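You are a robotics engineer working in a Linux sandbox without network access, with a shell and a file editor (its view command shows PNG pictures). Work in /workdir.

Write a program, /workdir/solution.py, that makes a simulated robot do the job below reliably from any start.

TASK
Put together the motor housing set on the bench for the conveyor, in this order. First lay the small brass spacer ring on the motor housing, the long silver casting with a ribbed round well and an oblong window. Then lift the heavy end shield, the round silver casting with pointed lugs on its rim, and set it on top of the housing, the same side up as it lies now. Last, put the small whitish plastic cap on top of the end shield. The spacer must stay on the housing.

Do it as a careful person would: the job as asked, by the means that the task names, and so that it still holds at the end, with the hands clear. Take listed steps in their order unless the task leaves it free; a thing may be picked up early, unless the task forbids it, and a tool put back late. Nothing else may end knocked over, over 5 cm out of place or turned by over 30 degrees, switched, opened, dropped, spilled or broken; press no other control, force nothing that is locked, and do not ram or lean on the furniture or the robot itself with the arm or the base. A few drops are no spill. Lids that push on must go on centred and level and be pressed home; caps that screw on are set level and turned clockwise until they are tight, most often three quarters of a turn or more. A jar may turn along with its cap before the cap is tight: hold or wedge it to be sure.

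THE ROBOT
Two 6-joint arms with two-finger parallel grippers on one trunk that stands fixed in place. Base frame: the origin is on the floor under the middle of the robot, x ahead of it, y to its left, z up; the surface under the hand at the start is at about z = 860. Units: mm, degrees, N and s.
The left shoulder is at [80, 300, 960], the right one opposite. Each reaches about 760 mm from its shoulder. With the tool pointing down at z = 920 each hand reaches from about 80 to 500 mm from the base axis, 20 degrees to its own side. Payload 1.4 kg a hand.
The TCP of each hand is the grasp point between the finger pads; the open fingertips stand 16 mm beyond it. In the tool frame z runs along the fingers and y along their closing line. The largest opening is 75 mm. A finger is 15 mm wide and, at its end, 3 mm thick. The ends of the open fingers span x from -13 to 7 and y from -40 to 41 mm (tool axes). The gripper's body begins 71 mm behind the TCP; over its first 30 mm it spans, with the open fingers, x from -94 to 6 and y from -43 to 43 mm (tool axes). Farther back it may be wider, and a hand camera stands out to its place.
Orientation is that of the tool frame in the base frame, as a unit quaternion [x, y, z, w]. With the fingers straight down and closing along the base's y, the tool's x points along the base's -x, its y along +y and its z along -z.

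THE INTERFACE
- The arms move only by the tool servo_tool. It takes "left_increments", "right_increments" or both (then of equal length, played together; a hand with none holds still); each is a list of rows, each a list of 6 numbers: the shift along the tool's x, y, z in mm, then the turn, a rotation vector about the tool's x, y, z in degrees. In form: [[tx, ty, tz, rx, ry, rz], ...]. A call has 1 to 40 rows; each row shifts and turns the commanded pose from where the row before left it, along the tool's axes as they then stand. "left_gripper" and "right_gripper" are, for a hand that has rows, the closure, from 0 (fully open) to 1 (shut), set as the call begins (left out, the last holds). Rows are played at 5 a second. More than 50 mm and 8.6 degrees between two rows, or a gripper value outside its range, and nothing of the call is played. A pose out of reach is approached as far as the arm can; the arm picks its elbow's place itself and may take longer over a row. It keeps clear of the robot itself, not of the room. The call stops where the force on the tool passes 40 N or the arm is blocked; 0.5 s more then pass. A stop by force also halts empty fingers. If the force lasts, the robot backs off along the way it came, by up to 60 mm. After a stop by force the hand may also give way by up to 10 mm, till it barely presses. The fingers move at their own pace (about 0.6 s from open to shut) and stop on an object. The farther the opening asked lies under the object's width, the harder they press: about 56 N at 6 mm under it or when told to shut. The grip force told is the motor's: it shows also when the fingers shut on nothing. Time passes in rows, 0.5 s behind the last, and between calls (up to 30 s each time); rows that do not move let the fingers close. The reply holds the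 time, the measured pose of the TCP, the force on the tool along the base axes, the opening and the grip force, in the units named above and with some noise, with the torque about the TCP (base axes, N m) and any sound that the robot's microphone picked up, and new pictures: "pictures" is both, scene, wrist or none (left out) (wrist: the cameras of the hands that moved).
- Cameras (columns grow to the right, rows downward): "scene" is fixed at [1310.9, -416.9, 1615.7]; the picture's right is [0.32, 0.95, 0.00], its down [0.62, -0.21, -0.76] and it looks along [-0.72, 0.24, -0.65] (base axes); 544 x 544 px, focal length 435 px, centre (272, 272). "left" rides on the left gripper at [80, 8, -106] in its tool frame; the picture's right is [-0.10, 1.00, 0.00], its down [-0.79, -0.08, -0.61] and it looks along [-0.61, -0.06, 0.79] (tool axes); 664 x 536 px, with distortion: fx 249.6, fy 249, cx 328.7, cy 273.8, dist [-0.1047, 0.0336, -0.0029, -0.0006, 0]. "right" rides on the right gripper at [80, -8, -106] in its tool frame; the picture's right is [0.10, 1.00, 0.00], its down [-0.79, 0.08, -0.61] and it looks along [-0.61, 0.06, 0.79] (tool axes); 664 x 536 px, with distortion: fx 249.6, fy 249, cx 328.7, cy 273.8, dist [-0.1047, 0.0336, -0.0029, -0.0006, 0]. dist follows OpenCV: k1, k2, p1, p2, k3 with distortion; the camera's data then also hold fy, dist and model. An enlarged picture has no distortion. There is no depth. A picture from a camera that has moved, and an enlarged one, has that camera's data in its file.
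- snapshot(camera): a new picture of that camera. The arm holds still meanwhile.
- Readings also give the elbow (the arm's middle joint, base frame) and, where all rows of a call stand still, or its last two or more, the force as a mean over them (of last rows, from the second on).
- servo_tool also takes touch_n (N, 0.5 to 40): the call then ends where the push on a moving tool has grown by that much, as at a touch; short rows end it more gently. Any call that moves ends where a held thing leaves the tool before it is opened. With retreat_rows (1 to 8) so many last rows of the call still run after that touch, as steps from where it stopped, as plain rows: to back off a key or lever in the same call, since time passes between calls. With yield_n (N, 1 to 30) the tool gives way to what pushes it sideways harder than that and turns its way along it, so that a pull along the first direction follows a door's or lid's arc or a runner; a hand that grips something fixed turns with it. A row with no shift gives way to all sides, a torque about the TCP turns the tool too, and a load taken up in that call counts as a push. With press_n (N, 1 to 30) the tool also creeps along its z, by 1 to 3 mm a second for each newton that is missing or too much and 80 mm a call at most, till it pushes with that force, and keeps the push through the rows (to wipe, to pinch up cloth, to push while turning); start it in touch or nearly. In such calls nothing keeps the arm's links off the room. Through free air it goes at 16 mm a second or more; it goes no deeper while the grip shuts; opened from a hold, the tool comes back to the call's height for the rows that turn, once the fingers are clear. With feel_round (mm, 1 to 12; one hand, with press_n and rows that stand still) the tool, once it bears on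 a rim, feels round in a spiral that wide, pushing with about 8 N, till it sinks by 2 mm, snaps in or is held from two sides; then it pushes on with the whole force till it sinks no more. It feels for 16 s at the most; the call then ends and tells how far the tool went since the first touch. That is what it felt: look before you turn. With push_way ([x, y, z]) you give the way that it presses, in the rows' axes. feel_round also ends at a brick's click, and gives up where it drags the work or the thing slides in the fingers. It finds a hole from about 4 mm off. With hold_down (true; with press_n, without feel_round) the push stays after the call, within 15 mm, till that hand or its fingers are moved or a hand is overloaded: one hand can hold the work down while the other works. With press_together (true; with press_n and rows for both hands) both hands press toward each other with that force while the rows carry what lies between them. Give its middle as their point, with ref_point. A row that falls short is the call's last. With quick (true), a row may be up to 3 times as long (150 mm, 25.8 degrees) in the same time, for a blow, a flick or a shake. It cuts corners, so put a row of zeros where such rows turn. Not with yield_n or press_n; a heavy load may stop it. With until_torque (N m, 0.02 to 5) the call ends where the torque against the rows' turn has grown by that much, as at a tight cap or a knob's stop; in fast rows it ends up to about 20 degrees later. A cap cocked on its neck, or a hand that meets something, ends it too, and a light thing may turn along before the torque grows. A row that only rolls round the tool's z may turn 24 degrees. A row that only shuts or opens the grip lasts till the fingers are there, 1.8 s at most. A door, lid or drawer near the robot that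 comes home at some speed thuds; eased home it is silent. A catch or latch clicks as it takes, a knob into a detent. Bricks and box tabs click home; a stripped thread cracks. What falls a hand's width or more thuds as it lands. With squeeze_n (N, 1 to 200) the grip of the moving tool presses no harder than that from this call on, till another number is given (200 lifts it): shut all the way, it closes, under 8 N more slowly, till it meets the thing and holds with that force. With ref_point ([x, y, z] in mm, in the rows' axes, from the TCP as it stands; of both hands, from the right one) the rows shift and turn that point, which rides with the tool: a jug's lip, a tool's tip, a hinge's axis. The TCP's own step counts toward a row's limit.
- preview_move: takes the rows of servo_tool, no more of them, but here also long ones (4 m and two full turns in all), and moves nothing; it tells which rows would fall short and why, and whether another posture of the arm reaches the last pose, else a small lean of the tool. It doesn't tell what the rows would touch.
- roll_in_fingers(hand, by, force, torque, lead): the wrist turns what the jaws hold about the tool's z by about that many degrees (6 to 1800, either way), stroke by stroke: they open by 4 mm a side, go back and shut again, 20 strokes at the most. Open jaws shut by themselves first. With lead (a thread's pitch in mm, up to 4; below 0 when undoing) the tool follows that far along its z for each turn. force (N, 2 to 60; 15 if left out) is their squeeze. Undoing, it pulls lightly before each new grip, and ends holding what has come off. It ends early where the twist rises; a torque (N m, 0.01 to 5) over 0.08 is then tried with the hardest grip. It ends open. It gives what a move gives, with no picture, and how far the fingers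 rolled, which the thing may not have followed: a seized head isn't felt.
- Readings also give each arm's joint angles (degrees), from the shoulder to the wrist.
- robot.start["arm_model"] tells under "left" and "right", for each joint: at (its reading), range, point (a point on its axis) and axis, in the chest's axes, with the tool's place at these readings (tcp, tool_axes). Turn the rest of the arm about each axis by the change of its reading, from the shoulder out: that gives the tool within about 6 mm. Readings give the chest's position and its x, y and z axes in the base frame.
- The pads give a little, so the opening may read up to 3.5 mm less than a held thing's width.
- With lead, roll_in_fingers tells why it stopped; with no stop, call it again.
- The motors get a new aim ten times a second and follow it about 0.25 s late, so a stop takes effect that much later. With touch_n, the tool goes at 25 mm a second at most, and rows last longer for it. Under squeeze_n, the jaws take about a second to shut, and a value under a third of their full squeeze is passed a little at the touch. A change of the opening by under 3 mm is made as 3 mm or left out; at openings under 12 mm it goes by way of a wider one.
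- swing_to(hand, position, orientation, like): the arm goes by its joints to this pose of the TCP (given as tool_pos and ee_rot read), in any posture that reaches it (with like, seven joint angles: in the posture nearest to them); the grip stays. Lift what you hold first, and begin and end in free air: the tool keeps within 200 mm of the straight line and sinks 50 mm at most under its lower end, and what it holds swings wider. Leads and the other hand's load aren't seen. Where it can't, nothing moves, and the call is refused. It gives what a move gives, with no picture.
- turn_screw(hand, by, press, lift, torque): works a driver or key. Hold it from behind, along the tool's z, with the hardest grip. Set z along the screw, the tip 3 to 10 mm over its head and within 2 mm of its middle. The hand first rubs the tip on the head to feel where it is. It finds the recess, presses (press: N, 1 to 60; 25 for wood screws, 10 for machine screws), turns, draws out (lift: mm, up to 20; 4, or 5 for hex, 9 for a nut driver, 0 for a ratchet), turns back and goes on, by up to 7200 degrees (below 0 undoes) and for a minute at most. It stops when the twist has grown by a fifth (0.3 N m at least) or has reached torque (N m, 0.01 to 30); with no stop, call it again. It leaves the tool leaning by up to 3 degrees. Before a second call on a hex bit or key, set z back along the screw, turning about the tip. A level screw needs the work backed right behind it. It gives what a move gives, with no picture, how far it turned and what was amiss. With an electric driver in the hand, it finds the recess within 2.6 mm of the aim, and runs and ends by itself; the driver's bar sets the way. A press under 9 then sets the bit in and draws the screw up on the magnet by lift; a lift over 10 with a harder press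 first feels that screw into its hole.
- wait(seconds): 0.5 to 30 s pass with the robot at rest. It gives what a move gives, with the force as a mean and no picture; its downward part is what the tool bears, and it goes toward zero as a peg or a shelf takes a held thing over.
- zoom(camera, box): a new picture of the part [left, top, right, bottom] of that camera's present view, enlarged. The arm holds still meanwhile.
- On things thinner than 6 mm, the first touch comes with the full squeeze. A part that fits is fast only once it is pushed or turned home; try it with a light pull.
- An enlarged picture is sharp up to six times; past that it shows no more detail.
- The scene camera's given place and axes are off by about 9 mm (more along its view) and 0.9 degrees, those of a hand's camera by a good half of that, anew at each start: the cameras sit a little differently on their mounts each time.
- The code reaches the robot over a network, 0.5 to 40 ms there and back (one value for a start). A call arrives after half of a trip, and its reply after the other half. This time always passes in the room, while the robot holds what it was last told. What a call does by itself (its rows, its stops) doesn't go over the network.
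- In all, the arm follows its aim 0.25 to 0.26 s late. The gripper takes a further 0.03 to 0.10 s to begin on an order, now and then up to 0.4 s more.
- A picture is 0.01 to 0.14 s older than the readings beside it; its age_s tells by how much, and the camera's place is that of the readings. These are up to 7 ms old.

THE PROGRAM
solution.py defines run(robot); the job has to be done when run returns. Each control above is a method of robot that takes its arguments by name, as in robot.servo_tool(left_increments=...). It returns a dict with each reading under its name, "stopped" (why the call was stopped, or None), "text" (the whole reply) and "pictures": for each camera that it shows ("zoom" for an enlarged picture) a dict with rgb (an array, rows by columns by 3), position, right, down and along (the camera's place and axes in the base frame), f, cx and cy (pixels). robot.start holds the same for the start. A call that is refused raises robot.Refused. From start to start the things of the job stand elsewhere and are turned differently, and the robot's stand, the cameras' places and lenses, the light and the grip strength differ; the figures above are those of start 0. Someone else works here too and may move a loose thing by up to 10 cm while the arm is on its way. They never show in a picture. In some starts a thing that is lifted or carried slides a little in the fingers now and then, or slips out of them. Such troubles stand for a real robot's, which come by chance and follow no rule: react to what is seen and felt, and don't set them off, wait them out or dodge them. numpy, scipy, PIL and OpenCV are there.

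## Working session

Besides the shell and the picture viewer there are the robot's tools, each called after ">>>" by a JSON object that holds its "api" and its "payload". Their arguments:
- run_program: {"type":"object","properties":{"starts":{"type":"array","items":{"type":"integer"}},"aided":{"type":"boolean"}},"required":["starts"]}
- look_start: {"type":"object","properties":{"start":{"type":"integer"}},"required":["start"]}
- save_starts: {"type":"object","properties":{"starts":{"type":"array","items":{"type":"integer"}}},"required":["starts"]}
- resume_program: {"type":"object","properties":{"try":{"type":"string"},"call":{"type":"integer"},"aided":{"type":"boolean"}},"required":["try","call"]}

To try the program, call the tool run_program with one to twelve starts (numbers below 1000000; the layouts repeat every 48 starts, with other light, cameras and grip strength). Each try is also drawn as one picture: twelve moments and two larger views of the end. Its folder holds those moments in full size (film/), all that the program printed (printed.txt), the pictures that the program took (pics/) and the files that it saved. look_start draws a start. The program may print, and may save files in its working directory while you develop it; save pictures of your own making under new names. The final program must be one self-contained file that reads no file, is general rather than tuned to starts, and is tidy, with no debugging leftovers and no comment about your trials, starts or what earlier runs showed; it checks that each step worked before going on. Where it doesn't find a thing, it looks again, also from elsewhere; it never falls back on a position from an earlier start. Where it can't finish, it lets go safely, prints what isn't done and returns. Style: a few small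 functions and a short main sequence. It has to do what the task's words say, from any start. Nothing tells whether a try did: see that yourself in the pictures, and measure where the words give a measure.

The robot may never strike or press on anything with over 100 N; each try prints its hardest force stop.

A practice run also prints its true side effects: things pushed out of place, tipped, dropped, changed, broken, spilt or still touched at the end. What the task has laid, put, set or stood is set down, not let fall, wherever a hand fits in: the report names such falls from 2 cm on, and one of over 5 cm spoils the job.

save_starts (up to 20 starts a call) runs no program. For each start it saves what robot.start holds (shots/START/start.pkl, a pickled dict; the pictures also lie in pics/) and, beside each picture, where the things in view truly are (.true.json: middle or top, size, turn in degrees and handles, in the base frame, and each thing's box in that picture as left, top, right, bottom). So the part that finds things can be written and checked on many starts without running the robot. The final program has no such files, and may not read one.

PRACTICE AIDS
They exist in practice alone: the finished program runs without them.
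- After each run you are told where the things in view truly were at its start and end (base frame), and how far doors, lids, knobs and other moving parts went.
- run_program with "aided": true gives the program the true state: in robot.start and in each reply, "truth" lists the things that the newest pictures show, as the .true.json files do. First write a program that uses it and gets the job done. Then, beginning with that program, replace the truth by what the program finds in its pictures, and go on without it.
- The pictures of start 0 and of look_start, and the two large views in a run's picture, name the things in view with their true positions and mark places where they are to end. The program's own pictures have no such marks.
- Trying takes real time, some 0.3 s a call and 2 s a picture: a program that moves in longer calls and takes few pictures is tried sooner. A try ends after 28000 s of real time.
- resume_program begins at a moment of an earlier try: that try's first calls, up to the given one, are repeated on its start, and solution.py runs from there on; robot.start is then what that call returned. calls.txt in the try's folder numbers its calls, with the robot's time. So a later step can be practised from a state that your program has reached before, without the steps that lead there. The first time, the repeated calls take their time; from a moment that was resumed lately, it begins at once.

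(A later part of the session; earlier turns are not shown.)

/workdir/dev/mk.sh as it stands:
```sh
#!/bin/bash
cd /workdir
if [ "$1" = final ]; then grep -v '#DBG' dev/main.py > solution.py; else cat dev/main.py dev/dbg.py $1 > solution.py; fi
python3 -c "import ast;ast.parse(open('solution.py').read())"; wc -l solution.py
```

```bash
cd /workdir; sed -n 1,480p dev/main.py
```

```text
"""Assemble the motor housing set: spacer on the housing, end shield on the housing, cap on the shield.

The shield weighs more than one hand may carry and lies beyond the other hand's reach, so it is
lifted one side at a time: the front onto the housing's rim, then the back, and then it is centred.
Lengths are in mm, angles in degrees, forces in N; poses are 4 x 4 matrices in the base frame.
"""
import re
from collections import Counter
from itertools import product

import cv2
import numpy as np
from numpy.linalg import inv, norm
from scipy.linalg import null_space
from scipy.spatial import ConvexHull
from scipy.spatial.transform import Rotation

BENCH = 860.0
UP = np.array([0.0, 0.0, 1.0])


class Trouble(Exception):
    """A step did not go as planned."""


# ---------------------------------------------------------------- geometry

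def rot(axis, degrees):
    return cv2.Rodrigues(np.radians(degrees) * np.eye(3)["xyz".index(axis)])[0]


def frame(R=np.eye(3), p=(0, 0, 0)):
    T = np.eye(4)
    T[:3, :3], T[:3, 3] = R, p
    return T


def spot(T):
    return T[..., :3, 3]


def moved(T, shift):
    return frame(T[:3, :3], spot(T) + shift)


def turned(T, R, pivot):
    return frame(R @ T[:3, :3], pivot + R @ (spot(T) - pivot))


def carried(T, points):
    return points @ T[:3, :3].T + spot(T)


def heading(v):
    return np.degrees(np.arctan2(v[1], v[0]))


def unit(degrees):
    a = np.radians(degrees)
    return np.stack([np.cos(a), np.sin(a), 0 * a], -1)


def wrap(degrees):
    return (degrees + 180) % 360 - 180


def flat(v):
    return v * np.array([1, 1, 0])


def first(items):
    return items[0]


def lean(T):
    return np.degrees(np.arccos(min(T[2, 2], 1)))


def twist(A, B):
    return np.degrees(Rotation.from_matrix(B[:3, :3] @ A[:3, :3].T).magnitude())


def between(A, B, mm, degrees=6):
    """Poses from A (left out) straight to B, in steps no longer than given."""
    turn, shift = Rotation.from_matrix(B[:3, :3] @ A[:3, :3].T).as_rotvec(), spot(B) - spot(A)
    n = int(max(norm(shift) / mm, np.degrees(norm(turn)) / degrees)) + 1
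    return [frame(cv2.Rodrigues(turn * k / n)[0] @ A[:3, :3], spot(A) + shift * k / n) for k in range(1, n + 1)]


# ---------------------------------------------------------------- the parts

def circles(rings, n):
    """Edge points and their normals (towards the brighter side) for rings of x, y, z, radius, polarity."""
    out = unit((np.arange(n) + 0.5) * 360 / n)
    return np.hstack([[out * radius + [x, y, z], out * polarity] for x, y, z, radius, polarity in rings])


def lines(corners, facing):
    """Edge points and normals along a chain of corners, for a camera that looks along `facing`."""
    edges = []
    for a, b in zip(corners, corners[1:]):
        points, normal = np.linspace(a, b, 17)[1::2], np.cross(facing, np.subtract(b, a))
        edges.append([points, np.tile(normal / norm(normal), (len(points), 1))])
    return np.hstack(edges)


def holes(places, z):
    return circles([(x, y, z, radius, polarity) for x, y in places for radius, polarity in ((3.7, 1), (11, -1))], 8)


def rim(radius, knobs):
    """Outline points of a round casting with bosses."""
    return np.vstack([radius * unit(np.arange(0, 360, 5))] + [12 * unit(np.arange(0, 360, 30)) + [x, y, 0] for x, y in knobs])


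class Part:
    """A part's looks and shape. Its frame lies in the middle of its hub's top, `height` over its foot."""

    def __init__(self, name, height, rings, marks=None, outline=None, top=0, layer="grey", squeeze=None, hold=None):
        self.name, self.height, self.marks, self.outline = name, height, marks, outline
        self.layer, self.squeeze, self.hold = layer, squeeze, hold
        self.edges = circles([(0, 0, *ring) for ring in rings], 32)
        self.hub = self.edges[:, :64]
        if outline is not None:
            self.faces = ConvexHull(np.vstack([outline + UP * top, outline - UP * height])).equations

    def distance(self, pose, points):
        """How far the points stay outside the part's convex hull."""
        return (carried(inv(pose), points) @ self.faces[:, :3].T + self.faces[:, 3]).max(-1)


LUGS = [(41.7, 157.6), (122.6, 86.1), (133.7, -93.4), (-20.6, -148.9), (-133.3, -94.2), (-130, 74.6)]
BOSSES = [(-63.9, 119.6), (23.5, 133.5), (101.1, 91.1), (135.7, 9.9), (112.7, -75), (42, -128.7), (-46.6, -127.7),
          (-158.2, -103.8), (-148.6, 82.2), (-217.5, 76.8), (-222.9, -99.4)]
WINDOW = [(-115, 87, 17), (-213, 77, 17), (-221, -102, 17), (-90, -112, 17)]
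SPACER = Part("spacer", 12, [(0, 11, 1), (0, 18.3, -1)], layer="brass", squeeze=30, hold=1)
CAP = Part("cap", 20, [(0, 17.4, 1), (0, 19, -1), (-17.5, 19.3, 1), (-18.2, 22.2, -1)], squeeze=12, hold=12)
SHIELD = Part("end shield", 48, [(-0.4, 19.7, 1), (-0.5, 30.3, -1), (-3, 112.4, 1), (-2, 118.3, -1)],
              holes(LUGS, 0.7), rim(142, LUGS))
HOUSING = Part("housing", 59, [(-6, 36.7, 1), (-6.3, 45.1, -1), (-0.5, 17.3, 1), (-0.8, 26.6, -1), (9.1, 107, 1), (6.3, 125.9, -1)],
               np.hstack([holes(BOSSES, 19.3), lines(WINDOW, -UP)]), rim(147, BOSSES), top=19)
RIM = BENCH + 78                      # height of the housing's rim
GAPS = {0: 127, 56: 138, 112: 127, 182: 129, 238: 132, 293: 127}   # where the shield's rim can be pinched: direction, radius
WEIGHT, HEEL, GRIP = 19.6, 148, 128   # of the shield; radii at which it tips and at which it is pinched
FRICTION, PAUSE = 0.23, 4
CLIMB = [0, 90, 120], [24, 18, 6]     # how far the shield is tipped, by the way that its heel has left to go
LANDINGS = [*product(range(-100, 106, 5), [0]), *product([-100], [-30, -60, -90, -120]), *product([106], [30, 60, 90, 120])]   # on the housing: outward direction, offset


# ---------------------------------------------------------------- seeing

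class View:
    """A picture with its camera's geometry."""

    def __init__(self, picture, correction):
        left, _, right = np.linalg.svd(np.array([picture["right"], picture["down"], picture["along"]], float))
        self.axes, self.place = left @ right, picture["position"] + correction
        self.focal = np.array([picture["f"], picture.get("fy", picture["f"])])
        self.centre, self.dist = np.array([picture["cx"], picture["cy"]]) - 0.5, picture.get("dist")
        self.size = np.array(picture["rgb"].shape[1::-1])
        self.raw = picture, correction  #DBG
        rgb = cv2.GaussianBlur(picture["rgb"].astype(np.float32), (0, 0), 0.8)
        bright = rgb[rgb.min(2) >= np.quantile(rgb.min(2), 0.8)]
        red, green, blue = cv2.split(rgb / np.median((bright + 1) / (bright.mean(1, keepdims=True) + 1), axis=0))
        self.layers = {"grey": np.log((red + green + blue) / 3 + 10), "brass": np.log(np.maximum(red + green - blue, 0) + 10),
                       "yellow": (red - blue) / (red + blue + 20)}

    def project(self, points):
        x, y, z = np.moveaxis(((points - self.place) @ self.axes.T).astype(np.float32), -1, 0)
        z = np.maximum(z, np.hypot(x, y) / 2.5 + 1)
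        x, y = x / z, y / z
        if self.dist is not None:
            k1, k2, p1, p2, k3 = self.dist
            r2 = x * x + y * y
            k = 1 + r2 * (k1 + r2 * (k2 + r2 * k3))
            x, y = x * k + 2 * p1 * x * y + p2 * (r2 + 2 * x * x), y * k + p1 * (r2 + 2 * y * y) + 2 * p2 * x * y
        return (np.stack([x, y], -1) * self.focal + self.centre).astype(np.float32)

    def sample(self, points, layer):
        return cv2.remap(self.layers[layer], self.project(points), None, cv2.INTER_LINEAR, borderValue=np.nan)

    def box(self, centre, radius):
        """The part of the picture that shows so much around a point."""
        pixels = self.project(centre + radius * np.vstack([unit(np.arange(0, 360, 30)), UP / 2, -UP / 2]))
        half = self.size / 2 * np.clip((np.ptp(pixels, axis=0) / self.size).max(), 1 / 6, 1)
        middle = np.clip((pixels.min(0) + pixels.max(0)) / 2, half, self.size - half)
        return [int(v) for v in (*(middle - half), *(middle + half))]

    def at_height(self, pose, z):
        """The pose slid along the line of sight to a known height."""
        sight = spot(pose) - self.place
        return moved(pose, sight * (z - pose[2, 3]) / sight[2])


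def agreement(view, model, poses, width, layer="grey"):
    """How well the picture's edges follow the model's at each of the poses: 1 at best."""
    scores = []
    for batch in np.array_split(poses, len(poses) // 2000 + 1):
        dark, bright = (view.sample((model[0] + side * width * model[1]) @ batch[:, :3, :3].swapaxes(1, 2) + spot(batch)[:, None], layer)
                        for side in (-1, 1))
        votes = np.tanh(4 * (bright - dark))
        scores.append(np.nansum(votes, 1) / np.maximum(np.isfinite(votes).sum(1), 0.7 * votes.shape[1]))
    return np.concatenate(scores)


def varied(pose, changes):
    """The pose after each of the changes: a shift and a rotation vector."""
    poses = np.tile(pose, (len(changes), 1, 1))
    poses[:, :3, :3] = Rotation.from_rotvec(changes[:, 3:], degrees=True).as_matrix() @ pose[:3, :3]
    poses[:, :3, 3] += changes[:, :3]
    return poses


def refine(view, model, pose, spread, widths, layer="grey"):
    """Cross-entropy fit; spread is the doubt in place, in distance, in tilt and in turn. Gives score and pose."""
    place, distance, tilt, turn = spread
    sight = (spot(pose) - view.place) / norm(spot(pose) - view.place)
    mean, doubt = np.zeros(6), np.diag(np.square([place, place, place, tilt, tilt, turn], dtype=float))
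    doubt[:3, :3] += np.outer(sight, sight) * distance ** 2
    random = np.random.default_rng(0)
    for width in np.geomspace(*widths, 14):
        tries = random.multivariate_normal(mean, doubt, 400)
        best = tries[np.argsort(-agreement(view, model, varied(pose, tries), width, layer))[:50]]
        mean, doubt = best.mean(0), 0.3 * doubt + np.cov(best.T)
    fitted = varied(pose, mean[None])
    return agreement(view, model, fitted, widths[1], layer)[0], fitted[0]


def peaks(view, model, poses, width, count, layer="grey"):
    """The best few of the poses that differ clearly from each other."""
    scores, ends = agreement(view, model, poses, width, layer), spot(poses) + 50 * poses[:, :3, 0]
    for _ in range(count):
        best = scores.argmax()
        scores[norm(ends - ends[best], axis=1) < 8] = -1
        yield poses[best]


def locate(view, part, guess, radius):
    """The part's pose within the radius of the guess, or None. A close guess is mainly off across the line of sight."""
    small, sight = part.marks is None, spot(guess) - view.place
    step, pixel = 1.5 if small else 3, norm(sight) / view.focal[0]
    plane = null_space([sight]) if radius < 50 else guess[:3, :2]
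    grid = np.mgrid[-radius:radius:step, -radius:radius:step].reshape(2, -1).T @ plane.T
    grid = varied(guess, np.pad(grid, ((0, 0), (0, 3))))
    starts = [*peaks(view, part.hub, grid, 0.7 * step, 5, part.layer), *peaks(view, part.edges, grid, 0.7 * step, 2)]
    spread, widths = (step, norm(sight) / 20, 3, 0), (step, max(pixel, 0.6 if small else 1))
    fits = [refine(view, part.edges, start, spread, widths, part.layer) for start in starts]
    fits = [fit for fit in fits if part is not SPACER or is_brass(view, fit[1])]
    score, pose = max(fits, key=first, default=(0, guess))
    if not small:
        turns = varied(pose, np.outer(np.arange(360), np.r_[0, 0, 0, pose[:3, 2]]))
        model = np.hstack([part.edges, part.marks])
        starts = [*peaks(view, part.marks, turns, 2.5, 3), *peaks(view, part.marks, turns[np.r_[-10:10]], 2.5, 1)]
        score, pose = max((refine(view, model, start, (1.5, 5, 1, 1), (2.5, widths[1])) for start in starts),
                          key=lambda fit: fit[0] + 0.08 * (twist(guess, fit[1]) < 20))
    hub = agreement(view, part.hub, pose[None], widths[1], part.layer)[0]
    dbg_locate(view, part, guess, pose, score, hub, fits, radius)  #DBG
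    enough = 0.31 if radius < 20 else 0.37 if hub > 0.5 or part is SPACER else 0.45
    return pose if score > enough else None


def is_brass(view, pose):
    body = circles([(0, 0, z, radius, 0) for z in (0, -4, -8) for radius in (13, 17)], 24)[:1]
    return np.nan_to_num(view.sample(carried(pose, body), "yellow")).mean() > 0.115


def is_bare(view, point):
    """Whether the picture shows no edge around this point of the bench."""
    patch = view.sample(point + np.moveaxis(np.mgrid[-48:49:4, -48:49:4, 0:1][..., 0], 0, -1), "grey")
    return bool(np.abs(np.gradient(patch)).max() < 0.11)


def front_edge(views):
    """The x of the bench's front edge; the more cautious reading counts."""
    model, readings = lines([(0, y, 0) for y in range(-240, 241, 60)], -UP), []
    for view in views:
        poses = np.array([frame(rot("z", turn), [x, view.place[1], BENCH]) for x in range(220, 450, 3) for turn in range(-7, 8)])
        scores = agreement(view, model, poses, 3)
        readings += [poses[scores.argmax(), 0, 3]] if scores.max() > 0.4 else []
    return max(readings, default=400)


# ---------------------------------------------------------------- the arms

SHOULDER = {"left": np.array([60.0, 300, 960]), "right": np.array([60.0, -300, 960])}
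OUTSET, UPPER, FORE, BEND, WRIST, PALM = 20, 264, 252.3, 13.76, 73.8, np.array([44, 0, 166.6])
LOW, HIGH = np.array([-148, -88, 14, -88, -88, -118]), np.array([148, 118, 175, 88, 88, 118])
GIVE = np.array([0.716, 0.716, 0.716, 5.73, 5.73, 5.73])   # joint deflection per N m
STICK = np.array([0.2, 0.62, 0.4, 0.35, 0.3, 0.25])        # joint lag from friction, and its growth per N of load
STICK_PER_N = np.array([0.005, 0.028, 0.01, 0.005, 0.005, 0])
DOWN = np.diag([-1.0, 1.0, -1.0])
TIP = np.array([7.0, 0, 16])                               # lowest corner of the fingers, in the tool frame
FINGER = np.array([(6, 7.95, -15), (6, 5.4, -1), (6, 2.85, 13.2), (6, 0.15, 14), (-4.8, 0.15, 14), (-27, 0.5, -6)])
FINGERTIPS, BODY = (np.vstack([points, np.multiply(points, [1, -1, 1])]) for points in (
    [(7, 35, 16), (6, 39, -15), (-27, 33, -6)],
    [(6, 55, -71), (-94, 45, -71), (6, 50, -110), (89, 18, -100), (50, 12, -125), (-10, 35, -166), (-10, 35, -240)]))


def forward(side, q):
    azimuth, shoulder, elbow, pitch, yaw, roll = q
    links = np.radians([shoulder, shoulder + elbow - BEND, shoulder + elbow + pitch])
    wrist = np.array([np.sin(links), 0 * links, np.cos(links)]) @ [UPPER, FORE, WRIST] + [OUTSET, 0, 0]
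    R = rot("y", shoulder + elbow + pitch - 180) @ rot("x", yaw) @ DOWN @ rot("z", roll)
    return frame(rot("z", azimuth), SHOULDER[side]) @ frame(R, wrist + R @ PALM)


def joints(side, T):
    p = spot(T) - T[:3, :3] @ PALM - SHOULDER[side]
    R = rot("z", -heading(p)) @ T[:3, :3]
    yaw, slope = np.degrees(np.arcsin(np.clip(R[1, 2], -1, 1))), np.arctan2(R[0, 2], R[2, 2]) % (2 * np.pi)
    x, z = np.hypot(p[0], p[1]) - OUTSET - WRIST * np.sin(slope), p[2] - WRIST * np.cos(slope)
    bend = np.arccos(np.clip((x * x + z * z - UPPER ** 2 - FORE ** 2) / (2 * UPPER * FORE), -1, 0.99))
    shoulder = np.degrees(np.arctan2(x, z) - np.arctan2(FORE * np.sin(bend), UPPER + FORE * np.cos(bend)))
    elbow, slope = np.degrees(bend) + BEND, np.degrees(slope)
    rest = (rot("y", slope - 180) @ rot("x", yaw) @ DOWN).T @ R
    return np.array([heading(p), shoulder, elbow, slope - shoulder - elbow, yaw, heading(rest[:, 0])])


def strain(side, poses):
    """A cost that grows as the poses come near the joints' ends; infinite where they are out of reach."""
    angles = np.array([joints(side, T) for T in poses])
    spare = min((angles - LOW - [5, 5, 15, 8, 8, 8]).min(), (HIGH - 8 - angles).min())
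    return np.inf if spare < 0 else max(0, 25 - spare)


def levers(side, q):
    """Torque in each joint per N on the fingertips."""
    def pad(angles):
        return carried(forward(side, angles), np.array([14, 0, 8]))
    return np.array([pad(q + 0.01 * joint) - pad(q) for joint in np.eye(6)]) / np.radians(0.01) / 1000


def tool_at(tip, azimuth, tilt):
    """The tool pose with the fingers' lowest corner at a point, leaning forward by the tilt."""
    R = rot("z", azimuth) @ rot("y", -tilt) @ DOWN
    return frame(R, tip - R @ TIP)


def backed(T, height):
    """The tool pose so much higher on its slanting way in."""
    return moved(T, height * (UP + 0.7 * np.cross(UP, T[:3, 1])))


class Hand:
    """One arm. Its soft joints are led by their sag, their friction and the expected load."""

    def __init__(self, robot, side):
        self.robot, self.side = robot, side
        self.read(robot.start)
        self.command = self.pose
        self.sag, self.way, self.force, self.mount = np.zeros(6), np.zeros(6), np.zeros(3), None

    def read(self, reply):
        self.reply = reply  #DBG
        self.pose = frame(Rotation.from_quat(reply[self.side + "_ee_rot"]).as_matrix(), reply[self.side + "_tool_pos"])
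        self.width = reply[self.side + "_grip_width"]

    def bearing(self, point):
        return heading(point - SHOULDER[self.side])

    def play(self, commands, **options):
        poses = [self.command] + [T for a, b in zip([self.command, *commands], commands) for T in between(a, b, 48, 8.4)]
        steps = inv(poses[:-1]) @ poses[1:]
        rows = np.hstack([spot(steps), Rotation.from_matrix(steps[:, :3, :3]).as_rotvec(degrees=True)]).tolist()
        for i in range(0, len(rows), 40):
            reply = self.robot.servo_tool(**{self.side + "_increments": rows[i:i + 40]}, **options)
            self.read(reply)
            short = re.search(r"out of reach.*?row (\d+)", reply["text"])
            if reply["stopped"]:
                self.command, self.force = self.pose, np.zeros(3)
            else:
                self.command = poses[i + int(short[1]) if short else min(i + 40, len(rows))]
            if reply["stopped"] or short:
                return False
        return True

    def follow(self, path, pushes=None, learn=0.0):
        """Go through the poses with a push for each, or else giving up any push; False if stopped."""
        q, commands = joints(self.side, self.pose), []
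        for T, push in zip(path, np.linspace(self.force, 0, len(path) + 1)[1:] if pushes is None else pushes):
            last, q, self.force = q, joints(self.side, T), push
            self.way = np.clip(self.way + (q - last) / 0.15, -1, 1)
            lead = self.sag + self.way * (STICK + STICK_PER_N * norm(push)) + GIVE * (levers(self.side, q) @ push)
            commands.append(forward(self.side, np.clip(q + lead, LOW + 1, HIGH - 1)))
        done = self.play(commands)
        if done:
            self.sag = np.clip(self.sag + learn * (q - joints(self.side, self.pose)), -3, 3)
        dbg_move(self, path[-1])  #DBG
        return done

    def go(self, goal, mm=20, learn=0.0):
        return self.follow(between(self.pose, goal, mm), learn=learn)

    def hover(self, goal):
        """Go straight to a pose in free air and trim what is left."""
        sag, done = self.sag, self.go(goal, learn=0.6)
        for _ in range(3):
            if done and norm(spot(self.pose) - spot(goal)) > 2:
                done = self.go(goal, learn=0.5)
        if not done or norm(spot(self.pose) - spot(goal)) > 8:
            self.sag = sag
            raise Trouble("the arm did not get to its place")

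    def fly(self, goal):
        """Go to a far pose by the joints, drawn in and raised while the arm swings round."""
        start, end = joints(self.side, self.pose), joints(self.side, goal)
        stations = [start, end]
        if abs(end[0] - start[0]) > 25:
            stations[1:1] = [[q[0], -5, 95, 55, 0, 0] for q in (start, end)]
        angles = [np.linspace(a, b, int(np.abs(np.subtract(b, a)).max() / 5) + 2)[1:] for a, b in zip(stations, stations[1:])]
        if self.follow([forward(self.side, q) for q in np.vstack(angles)], learn=0.6) and np.abs(self.sag).max() > 2.5:
            self.command, self.sag = forward(self.side, joints(self.side, self.pose) + self.way * STICK), np.zeros(6)
            log('RESYNC')  #DBG

    def grip(self, width, squeeze=200):
        self.play([self.command] * 8, squeeze_n=squeeze, **{self.side + "_gripper": 1 - width / 75})
        dbg_move(self, self.pose, 'grip')  #DBG

    def holds(self):
        return 25 < self.width < 66

    def relax(self):
        """Give up the push and sink with any load until something else bears it."""
        for _ in range(5):
            before = self.pose
            self.follow([before] * 8)
            if self.pose[2, 3] > before[2, 3] - 4:
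                break

    def picture(self, box=None):
        self.read(self.robot.wait(seconds=0.5))
        shot = self.robot.zoom(camera=self.side, box=box) if box else self.robot.snapshot(camera=self.side)
        mount = np.zeros(3) if self.mount is None else self.mount
        return View(shot["pictures"]["zoom" if box else self.side], self.pose[:3, :3] @ mount)

    def calibrate(self):
        """Find how far the camera sits from its given place, by the open fingers' outline."""
        fingers = np.hstack([lines(FINGER * [1, side, 1] + [0, side * self.width / 2, 0], side * np.array([-0.55, 0, 0.83])) for side in (1, -1)])
        score, seen = refine(self.picture([210, 170, 450, 364]), fingers, self.pose, (7, 0, 0, 0), (2.5, 0.4))
        if score > 0.55:
            self.mount = spot(inv(seen) @ self.pose)
        log('mount', self.side, self.mount, score)  #DBG

    def see(self, part, guess, radius):
        if self.mount is None and self.width > 70:
            self.calibrate()
        view = self.picture()
        if part.marks is None:
            view = self.picture(view.box(spot(guess), radius + 40))
        return locate(view, part, guess, radius)

    def overlook(self, point):
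        """Take a high pose from which the camera looks down on the point."""
        azimuth, reach = self.bearing(point), norm(flat(point - SHOULDER[self.side]))
        self.fly(tool_at(flat(SHOULDER[self.side]) + unit(azimuth) * np.clip(reach - 180, 230, 420) + UP * 1090, azimuth, 28))


# ---------------------------------------------------------------- the bench

def places_to_look(part, guesses):
    """Poses and radii: the guesses, then tiles that cover the bench from the part's usual side on."""
    radius, likely = (130, [400, 270]) if part.marks is None else (200, [570, 60 if part is HOUSING else -380])
    tiles = likely + (2 * radius - 10) * np.array(sorted(product((0, 1), range(-3, 4)), key=norm))
    tiles = [frame(p=[x, y, BENCH + part.height]) for x, y in tiles if x < 800 and abs(y) < 750]
    return [(guess, 45) for guess in guesses] + [(tile, radius) for tile in tiles]


class Cell:
    """The robot's hands and cameras, and where the parts were last seen."""

    def __init__(self, robot):
        self.robot, self.hands = robot, [Hand(robot, "left"), Hand(robot, "right")]
        self.correction, self.known = np.zeros(3), {}
        self.tried = Counter()   # ways in that have not led to the goal so far
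        self.doubted = []        # the scene camera's finds that a hand's camera did not bear out
        self.scene, *views = (View(robot.start["pictures"][camera], self.correction) for camera in ("scene", "left", "right"))
        self.edge = front_edge(views)

    def park(self):
        """Draw both arms back to where they hide least of the bench from the scene camera."""
```

```bash
cd /workdir; sed -n 480,960p dev/main.py
```

```text
        """Draw both arms back to where they hide least of the bench from the scene camera."""
        sights = np.linspace(self.scene.place, [[450, -450, 900], [700, 0, 900], [450, 0, 900], [450, 450, 900]], 40).reshape(-1, 1, 3)
        for hand in self.hands:
            outward = 1 if hand.side == "left" else -1
            rests = [tool_at(SHOULDER[hand.side] + 240 * unit(outward * azimuth) + UP * height, outward * azimuth, 40)
                     for azimuth in (0, 40, 80) for height in (190, 120)]
            rest = max(rests, key=lambda T: min(220, norm(sights - carried(T, np.array([[0, 0, 0], -PALM, -1.6 * PALM])), axis=2).min()))
            if norm(spot(hand.pose) - spot(rest)) > 25:
                if hand.pose[2, 3] < 1040:
                    hand.go(backed(hand.pose, min(120, 1060 - hand.pose[2, 3])))
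                hand.fly(rest)

    def let_go(self):
        """Lower whatever a hand bears until it rests, open the fingers and back off."""
        for hand in self.hands:
            if hand.width < 70:
                hand.relax()
                hand.grip(75)
                hand.go(backed(hand.pose, 45), 8)

    def see(self, part, guess, radius):
        """Look for the part with the scene camera."""
        box = self.scene.box(spot(guess) - self.correction, radius + (40 if part.marks is None else 190))
        self.view = View(self.robot.zoom(camera="scene", box=box)["pictures"]["zoom"], self.correction)
        return locate(self.view, part, guess, radius)

    def spy(self, part, guesses=()):
        """Look for the part with the scene camera: at the guesses, then all over the bench. Tells whether it was seen."""
        self.park()
        for guess, radius in places_to_look(part, guesses):
            pose = self.see(part, guess, radius)
            if self.stands(part, pose):
                pose = self.view.at_height(pose, self.rest_height(part, pose))
                if all(norm(spot(pose) - spot(other)) > 25 for other in self.doubted):
                    self.known[part] = pose
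                    return True
        return False

    def find(self, part, guesses=()):
        """Look for the part with the scene camera, then from the hands. Gives its pose."""
        if self.spy(part, guesses):
            return self.known[part]
        for guess, radius in places_to_look(part, guesses):
            hand = self.nearest(spot(guess))
            hand.overlook(spot(guess))
            pose = hand.see(part, guess, radius)
            self.park()
            if self.stands(part, pose):
                self.known[part] = moved(pose, UP * (self.rest_height(part, pose) - pose[2, 3]))
                return self.known[part]
        raise Trouble(f"the {part.name} was not found")

    def stands(self, part, pose):
        return pose is not None and abs(pose[2, 3] - self.rest_height(part, pose)) < 50

    def rest_height(self, part, pose):
        """The height that the part's frame must have, by what it stands on."""
        if part is SHIELD and lean(pose) > 9:
            return BENCH + HEEL * np.sin(np.radians(lean(pose))) + SHIELD.height * pose[2, 2]
        if part is SHIELD:
            return (RIM if pose[2, 3] > RIM + 10 else BENCH) + SHIELD.height
        base = None if part is HOUSING else self.base_under(spot(pose))
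        return (BENCH if base is None else self.known[base][2, 3]) + part.height

    def base_under(self, point):
        return next((base for base in (SHIELD, HOUSING) if norm(flat(point - spot(self.known[base]))) < 140), None)

    def nearest(self, point):
        return min(self.hands, key=lambda hand: norm(point - SHOULDER[hand.side]))

    def survey(self):
        """Find the castings, and tie the scene camera to the arms by a hand's look at the housing."""
        housing = self.find(HOUSING)
        hand = self.nearest(spot(housing))
        hand.overlook(spot(housing))
        near = hand.see(HOUSING, housing, 100)
        self.park()
        far = self.see(HOUSING, housing, 100)
        if near is not None and far is not None:
            self.known[HOUSING] = frame(far[:3, :3], flat(spot(near)) + UP * housing[2, 3])
            self.correction = spot(self.known[HOUSING]) - spot(far)
        log('correction', self.correction)  #DBG
        self.find(SHIELD)
        self.spy(CAP)


def crowding(known, poses, touched=None):
    """A cost that grows as the hand comes near the bench or a casting; the fingers may enter the touched one."""
    body, fingers = (np.vstack([carried(T, points) for T in poses]) for points in (BODY, FINGERTIPS))
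    room = body[:, 2].min() - BENCH
    for base in (HOUSING, SHIELD):
        points = body if base is touched else np.vstack([body, fingers])
        room = min(room, base.distance(known[base], points).min())
    return max(0, 25 - room) + 8 * max(0, 3 - room)


def close_in(hand, part, pose, goal_for):
    """Bring the hand just over a goal that depends on the part's pose, looking on the way. Gives the goal."""
    goal, seen = goal_for(pose), pose
    for height, radius in ((85, 48), (40, 15)):
        hand.hover(backed(goal, height))
        seen = hand.see(part, seen, radius)
        if seen is None or twist(seen, pose) > 20:
            raise Trouble(f"the {part.name} is not where it was")
        play = Rotation.from_matrix(pose[:3, :3] @ seen[:3, :3].T).as_rotvec(degrees=True)   # of the wrist, unread
        old = goal  #DBG
        goal = goal_for(seen)
        goal = moved(goal, np.cross(np.radians(play.clip(-6, 6)), spot(goal) - spot(hand.pose)))
        log('CLOSE', part.name, height, 'play', play, 'shift', spot(goal) - spot(old), 'corr', spot(goal) - spot(goal_for(seen)))  #DBG
    hand.hover(backed(goal, 28))
    return goal


# ---------------------------------------------------------------- the small parts

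def holding(part, foot, azimuth, tilt):
    """The tool pose that holds the part while it stands on the point."""
    return tool_at(foot + UP * part.hold, azimuth, tilt)


def ways_in(cell, hand, part, foot):
    """For each tilt, the cost and azimuth of the best way in to the part standing on the point."""
    touched, bearing = cell.base_under(foot), round(hand.bearing(foot), -1)

    def way(tilt, azimuth):
        poses = [backed(holding(part, foot, azimuth, tilt), height) for height in (0, 30, 60, 95)]
        cost = strain(hand.side, poses) + abs(azimuth - bearing) / 6 + tilt / 5 + 5 * cell.tried[hand, part, azimuth]
        return cost + crowding(cell.known, poses, touched) if cost < np.inf else cost, azimuth
    return {tilt: min(way(tilt, bearing + turn) for turn in (0, -10, 10, -20, 20, -40, 40, -60, 60)) for tilt in range(24, 57, 4)}


def plan_carry(cell, part, start, end):
    """Cost, hand, tilt and the two azimuths of the best way to bring the part from one point to another."""
    plans = []
    for hand in cell.hands:
        picks, places = (ways_in(cell, hand, part, foot) for foot in (start, end))
        plans += [(picks[tilt][0] + places[tilt][0], hand, tilt, picks[tilt][1], places[tilt][1]) for tilt in picks]
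    return min(plans, key=first)


def stopover(cell, part, start, end):
    """Cost and place of the best bare spot on the bench at which one hand can pass the part to the other."""
    grid = np.array(list(product(range(300, 701, 30), range(-240, 301, 30), [BENCH])))
    room = HOUSING.distance(cell.known[HOUSING], grid)
    grid = grid[(grid[:, 0] > cell.edge + 65) & (room > 45) & (room < 160)]
    grid = grid[np.max([norm(flat(grid - shoulder), axis=1) for shoulder in SHOULDER.values()], axis=0) < 690]
    if not len(grid):
        return np.inf, None
    hand = cell.nearest(start)
    hand.overlook(grid.mean(0))
    view = hand.picture()
    cell.park()
    return min(((plan_carry(cell, part, start, place)[0] + plan_carry(cell, part, place, end)[0], place)
                for place in grid if is_bare(view, place)), key=first, default=(np.inf, None))


def carry(cell, hand, goal):
    """Bring what the hand holds to a pose in free air, by a low way clear of the castings and of the bench's edge."""
    def cost(via):
        path = between(start, via, 30) + between(via, goal, 30)
        places = spot(np.array(path))
        overhang = np.maximum(inland - places[:, 0], 0).sum() / 10 + 3 * max(min(start[0, 3], inland) - places[:, 0].min(), 0)
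        return strain(hand.side, [via]) + len(path) + places[:, 2].mean() / 5 + overhang + 3 * crowding(cell.known, path[1:])

    start, inland = hand.pose, cell.edge + 100
    line = [start, *between(start, goal, norm(spot(goal) - spot(start)) / 3.5, 180)[:2]]
    via = min((moved(T, [x, y, height - T[2, 3]]) for T in line for x, y in product((-100, -50, 0, 50), (-50, 0, 50))
               for height in (start[2, 3] + 20, RIM + 20, RIM + 55, RIM + 100)), key=cost)
    log('VIA', spot(start), spot(via), spot(goal), cost(via))  #DBG
    if not (hand.go(via, learn=0.3) and hand.go(goal, learn=0.6) and hand.holds()):
        raise Trouble("the part did not stay in the hand")


def pick(cell, hand, part, azimuth, tilt):
    """Take the part up. Gives the planned grasp and how much lower the fingers closed."""
    def grasp_for(pose):
        return holding(part, spot(pose) - UP * part.height, azimuth, tilt)
    hand.fly(backed(grasp_for(cell.known[part]), 150))
    cell.doubted.append(cell.known[part])
    grasp = close_in(hand, part, cell.known[part], grasp_for)
    cell.doubted.pop()
    hand.grip(62)
    hand.go(moved(grasp, -6 * UP), 6)
    hand.grip(0, part.squeeze)
    sunk = grasp[2, 3] - hand.pose[2, 3]
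    hand.go(moved(grasp, 25 * UP), 8)
    if not hand.holds():
        raise Trouble(f"the {part.name} did not come up with the hand")
    return grasp, sunk


def set_down(hand, goal, depth):
    hand.go(backed(goal, 6), 6)
    hand.go(moved(goal, -UP * depth), 3)
    hand.grip(62)
    hand.go(backed(hand.pose, 45), 8)
    hand.grip(75)


def bring(cell, part, base):
    """Take the part to the base's hub, or as far as a spot from which the other hand can. Gives where it should be."""
    start, end = spot(cell.known[part]) - UP * part.height, spot(cell.known[base])
    plan = plan_carry(cell, part, start, end)
    if plan[0] > 110:
        cost, place = stopover(cell, part, start, end)
        log('stopover', cost, place, 'direct', plan[0])  #DBG
        if cost < plan[0]:
            base, end, plan = None, place, plan_carry(cell, part, start, place)
    cost, hand, tilt, pick_azimuth, azimuth = plan
    log('PLAN', part.name, cost, hand.side, tilt, pick_azimuth - hand.bearing(start), azimuth - hand.bearing(end), start, end)  #DBG
    if cost > 200:
        raise Trouble(f"the {part.name} cannot be brought to its place")
    cell.tried.update((hand, part, way) for way in {pick_azimuth, azimuth})
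    grasp, sunk = pick(cell, hand, part, pick_azimuth, tilt)
    try:
        if base is None:
            goal = holding(part, end + UP * (carried(grasp, TIP)[2] - part.hold - start[2]), azimuth, tilt)
            carry(cell, hand, backed(goal, 30))
        else:
            carry(cell, hand, backed(holding(part, end, azimuth, tilt), 85))
            goal = close_in(hand, base, cell.known[base], lambda pose: holding(part, spot(pose), azimuth, tilt))
    except Trouble:
        if hand.holds():
            carry(cell, hand, backed(grasp, 30))
            set_down(hand, grasp, sunk + 5)
        raise
    set_down(hand, goal, sunk + (12 if base is None else 7))
    return frame(p=end + UP * part.height)


def put(cell, part, base):
    """Stand the part on the base's hub, and see that it is there."""
    guesses = [cell.known[part]] if part in cell.known else []
    for tries_left in range(10, -1, -1):
        cell.spy(base, [cell.known[base]])
        pose = cell.find(part, guesses)
        log('OFF', part.name, spot(pose) - spot(cell.known[base]))  #DBG
        tru(cell.robot, 'spacer', 'cap', 'shield', 'housing')  #DBG
        if norm(flat(spot(pose) - spot(cell.known[base]))) < 12:
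            return
        if not tries_left:
            raise Trouble(f"the {part.name} would not stay on the {base.name}")
        try:
            guesses = [bring(cell, part, base), pose]
        except Trouble as trouble:
            print(f"Trying again: {trouble}.")
            cell.let_go()
            guesses = [pose]


# ---------------------------------------------------------------- the shield

def stance_at(gap):
    """A frame on the shield: at the foot of its rim opposite the gap (the heel), with x towards the gap."""
    return frame(rot("z", gap), -HEEL * unit(gap) - SHIELD.height * UP)


def tipped(heel, aim, angle=0):
    return frame(rot("z", aim) @ rot("y", -angle), heel)


def stepped(stance, legs):
    """Short steps along the legs. Both are: a stance, the hand's share of the weight, the drag."""
    starts = [stance] + [leg[0] for leg in legs]
    return [(T, share, drag) for start, (end, share, drag) in zip(starts, legs) for T in between(start, end, 18, 4)]


def front_lift(cell, stance, gap, end, facing, rested):
    """Tip the shield up on its heel, draw the heel to a point, face a direction and lower the front to an angle."""
    housing, heel, way = cell.known[HOUSING], flat(spot(stance)) + UP * BENCH, heading(stance[:3, 0])
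    aim, length, share = heading(end - heel), norm(end - heel), WEIGHT * HEEL / (HEEL + GRIP)
    swings = abs(wrap(aim - way)), abs(wrap(facing - aim))
    if max(swings) > 60 or min(heel[0], end[0]) < cell.edge + 25:
        return []
    left = [length] + [d for d in CLIMB[0][::-1] if d < length]
    angles = np.interp(left, *CLIMB) if rested else [CLIMB[1][-1]] * len(left)
    legs = [(tipped(end - unit(aim) * d, aim, angle), share + angle / 24, 2.4) for d, angle in zip(left, angles)]
    steps = stepped(stance, [(tipped(heel, way, angles[0]), share, 0), (legs[0][0], share, 0.4), *legs[1:],
                             (tipped(end, facing, angles[-1]), share, 0.4)])
    shields = np.array([stance] + [step[0] for step in steps]) @ inv(stance_at(gap))
    walls = carried(housing, np.vstack([HOUSING.outline[::3] + UP * z for z in (-40, -10, 19)]))
    room, middles = [SHIELD.distance(T, walls).min() for T in shields], spot(shields)
    if min(room[4:]) < min(3, room[0] - 6) or middles[:, 0].min() < min(cell.edge + 70, middles[0, 0] - 10):
        return []
    far_side = unit(heading(spot(housing) - middles[0]) - 90)
    strays = (middles - middles[0]) @ far_side * np.sign(far_side[0])
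    steps += stepped(steps[-1][0], [(tipped(end, facing, rested), share * part, 0) for part in (0.8, 0.6, 0.4, 0)])
    risk = max(strays.max() / 2, -strays.min() / 6) + max(cell.edge + 90 - min(heel[0], end[0]), 0) / 2
    return [(steps, len(steps), risk + sum(swings) / 6)]


def landings(cell, stance, gap):
    """Ways to rest the shield's front on the housing's rim."""
    for outward, along in LANDINGS:
        landing = cell.known[HOUSING] @ frame(rot("z", outward))
        end = flat(carried(landing, [367, along, 0])) + UP * BENCH
        for steps, needed, cost in front_lift(cell, stance, gap, end, heading(-landing[:3, 0]), 19):
            yield steps, needed, cost + abs(along) / 10


def shunts(cell, stance, gap):
    """Ways to draw the shield to another place on the bench."""
    for swing, length in product((0, -25, 25), (60, 110, 160)):
        aim = heading(stance[:3, 0]) + swing
        yield from front_lift(cell, stance, gap, flat(spot(stance)) + UP * BENCH + length * unit(aim), aim, 0)


def slide(stance, housing):
    """Steps that bring the level shield over the well, by moving it lengthwise and swinging it on its heel."""
    way = heading(stance[:3, 0])
    aim = way + np.degrees(np.arcsin(np.clip((spot(housing) - spot(stance)) @ unit(way + 90) / HEEL, -0.5, 0.5)))
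    return stepped(stance, [(tipped(flat(spot(housing)) + UP * RIM - HEEL * unit(aim), aim), 0, FRICTION * WEIGHT)])


def back_lift(stance, housing):
    """Raise the leaning shield's back until it is level, and bring it in over the well."""
    way, overlap = heading(stance[:3, 0]), (RIM - stance[2, 3]) / stance[2, 0]
    edge, legs = carried(stance, [overlap, 0, 0]), []
    for overhang in np.linspace(HEEL - overlap, -45, 11):
        share = WEIGHT * max(overhang, 0) / (max(overhang, 0) + GRIP)
        legs.append((tipped(edge - (HEEL - overhang) * unit(way), way), share, FRICTION * (WEIGHT - share)))
    steps = stepped(stance, legs)
    return steps + slide(legs[-1][0], housing), len(steps), 0


def stages(cell, shield, gap, shunt):
    """What can be done next with the shield pinched at the gap: steps, how many must be reached, and a cost."""
    stance, housing = shield @ stance_at(gap), cell.known[HOUSING]
    slope = np.degrees(np.arcsin(stance[2, 0]))
    if lean(shield) > 16.5:
        return [back_lift(stance, housing)] if slope < -0.8 * lean(shield) else []
    if lean(shield) > 9:
        return landings(cell, stance, gap) if slope > 0.8 * lean(shield) else []
    if shield[2, 3] > RIM:
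        return [(slide(stance, housing), 1, 0)]
    return (shunts if shunt else landings)(cell, stance, gap)


def pinches(cell, shield, gap, steps):
    """Cost, hand, pinch (in the stance's frame) and number of steps within reach for each way to pinch the gap."""
    for hand, side, tilt in product(cell.hands, (-90, 90), range(24, 53, 4)):
        pinch = tool_at(np.array([HEEL + GAPS[gap], 0, SHIELD.height - 18]), side, tilt)
        way_in = [backed(shield @ stance_at(gap) @ pinch, height) for height in (0, 45, 90)]
        strains = [strain(hand.side, way_in)]
        while strains[-1] < np.inf and len(strains) <= len(steps):
            strains.append(max(strains[-1], strain(hand.side, [steps[len(strains) - 1][0] @ pinch])))
        count = np.isfinite(strains[1:]).sum()
        if count:
            room = crowding({**cell.known, SHIELD: shield}, way_in, SHIELD)
            yield strains[count] + tilt / 2 + 8 * (len(steps) - count) + room + 8 * cell.tried[hand, gap], hand, pinch, count


def plan_shield(cell, shield, shunt=False):
    """Cost, hand, gap, pinch and steps of the best next stage; the cost includes the lifts that must follow."""
    plans = [(np.inf,)]
    for gap in GAPS:
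        for steps, needed, effort in stages(cell, shield, gap, shunt):
            options = [option for option in pinches(cell, shield, gap, steps) if option[3] >= needed]
            if options:
                cost, hand, pinch, count = min(options, key=first)
                after = steps[count - 1][0] @ inv(stance_at(gap))
                if cost + effort < min(plans, key=first)[0]:
                    rest = plan_shield(cell, after)[0] if shunt or lean(after) > 9 else 0
                    plans.append((cost + effort + rest, hand, gap, pinch, steps[:count]))
    return min(plans, key=first)


def haul(hand, path, shares, drags):
    """Lead the hand through the poses with the push that each needs.

    An arm that stands still under a heavy share counts as blocked, so the hand pauses only under a light one.
    There it adds whatever push the drag turns out to need."""
    moves = np.diff(spot(np.array([hand.pose, *path])), axis=0)
    pushes = np.outer(shares, UP) + flat(moves) * (drags / (norm(moves, axis=1) + 0.1))[:, None]
    run, trim = [(hand.pose, push) for push in np.linspace(0, pushes[0], 5)[1:]], np.zeros(3)
    for goal, push, drag in zip(path, pushes, drags):
        run.append((goal, push))
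        if push[2] > PAUSE:
            continue
        for _ in range(8):
            poses, forces = zip(*[run[round(i)] for i in np.linspace(0, len(run) - 1, min(len(run), 37))], run[-1], run[-1])
            if not hand.follow(poses, np.add(forces, trim)) or not hand.holds():
                raise Trouble("the end shield did not follow the hand")
            miss, run = flat(spot(goal) - spot(hand.pose)), run[-1:]
            trim = (trim + 0.1 * miss) * 7 / max(7, norm(trim + 0.1 * miss))
            if not drag or norm(miss) < (3 if goal is path[-1] else 15):
                break
        if drag and norm(miss) > 25:
            raise Trouble("the end shield is stuck")


def move_shield(cell):
    """Pinch the shield's rim and bring it one stage further. Gives where it should then be."""
    shield = cell.known[SHIELD]
    plan = plan_shield(cell, shield)
    if plan[0] > 90 and shield[2, 3] < RIM and lean(shield) < 9:
        plan = min(plan, plan_shield(cell, shield, shunt=True), key=first)
    if plan[0] == np.inf:
        raise Trouble("the end shield is out of reach")
    _, hand, gap, pinch, steps = plan
    log('PLAN shield', plan[0], hand.side, 'gap', gap, 'tilt', np.degrees(np.arccos(-pinch[2, 2])), 'steps', len(steps), 'end', spot(steps[-1][0] @ inv(stance_at(gap))))  #DBG
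    cell.tried[hand, gap] += 1
    stances, shares, drags = zip(*steps)
    stance = shield @ stance_at(gap)
    hand.fly(backed(stance @ pinch, 150))
    hand.go(moved(close_in(hand, SHIELD, shield, lambda pose: pose @ stance_at(gap) @ pinch), -6 * UP), 6)
    hand.grip(0)
    dbg_scene(cell, spot(hand.pose), 110)  #DBG
    if not hand.holds():
        raise Trouble("the fingers missed the end shield's rim")
    offset = spot(hand.pose) - spot(stance @ pinch)
    grasp = inv(stance) @ moved(hand.pose, -offset)
    haul(hand, [moved(T @ grasp, offset) for T in stances], shares, drags)
    tru(cell.robot, 'spacer', 'shield', 'housing')  #DBG
    hand.relax()
    reached = moved(hand.pose, -offset) @ inv(stance_at(gap) @ grasp)
    cell.let_go()
    cell.tried.clear()
    return reached


def mount_shield(cell):
    """Bring the shield onto the housing, and see that it lies level over the well."""
    guesses, tolerance = [cell.known[SHIELD]], 10
    for _ in range(16):
        shield = cell.find(SHIELD, guesses)
        if shield[2, 3] < RIM and lean(shield) < 9:
            cell.find(HOUSING, [cell.known[HOUSING]])
        log('OFF shield', spot(shield) - spot(cell.known[HOUSING]), lean(shield))  #DBG
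        tru(cell.robot, 'spacer', 'cap', 'shield', 'housing')  #DBG
        if shield[2, 3] > RIM and lean(shield) < 9:
            if norm(flat(spot(shield) - spot(cell.known[HOUSING]))) < tolerance:
                return
            tolerance = min(tolerance + 3, 25)
        try:
            guesses = [move_shield(cell), shield]
        except Trouble as trouble:
            print(f"Trying again: {trouble}.")
            cell.let_go()
            guesses = [shield]
    raise Trouble("the end shield could not be centred on the housing")


def run(robot):
    cell = Cell(robot)
    steps = {"finding the castings": cell.survey,
             "the spacer on the housing": lambda: put(cell, SPACER, HOUSING),
             "the end shield on the housing": lambda: mount_shield(cell),
             "the cap on the end shield": lambda: put(cell, CAP, SHIELD)}
    try:
        for name in list(steps):
            steps[name]()
            del steps[name]
        print("Done.")
    except (Trouble, robot.Refused) as trouble:
        print(f"Not done: {', '.join(steps)} ({trouble}).")
        cell.let_go()
    cell.park()
```

```bash
cd /workdir; dev/mk.sh; cp dev/main.py dev/main_040.py
```

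```text
959 solution.py
```

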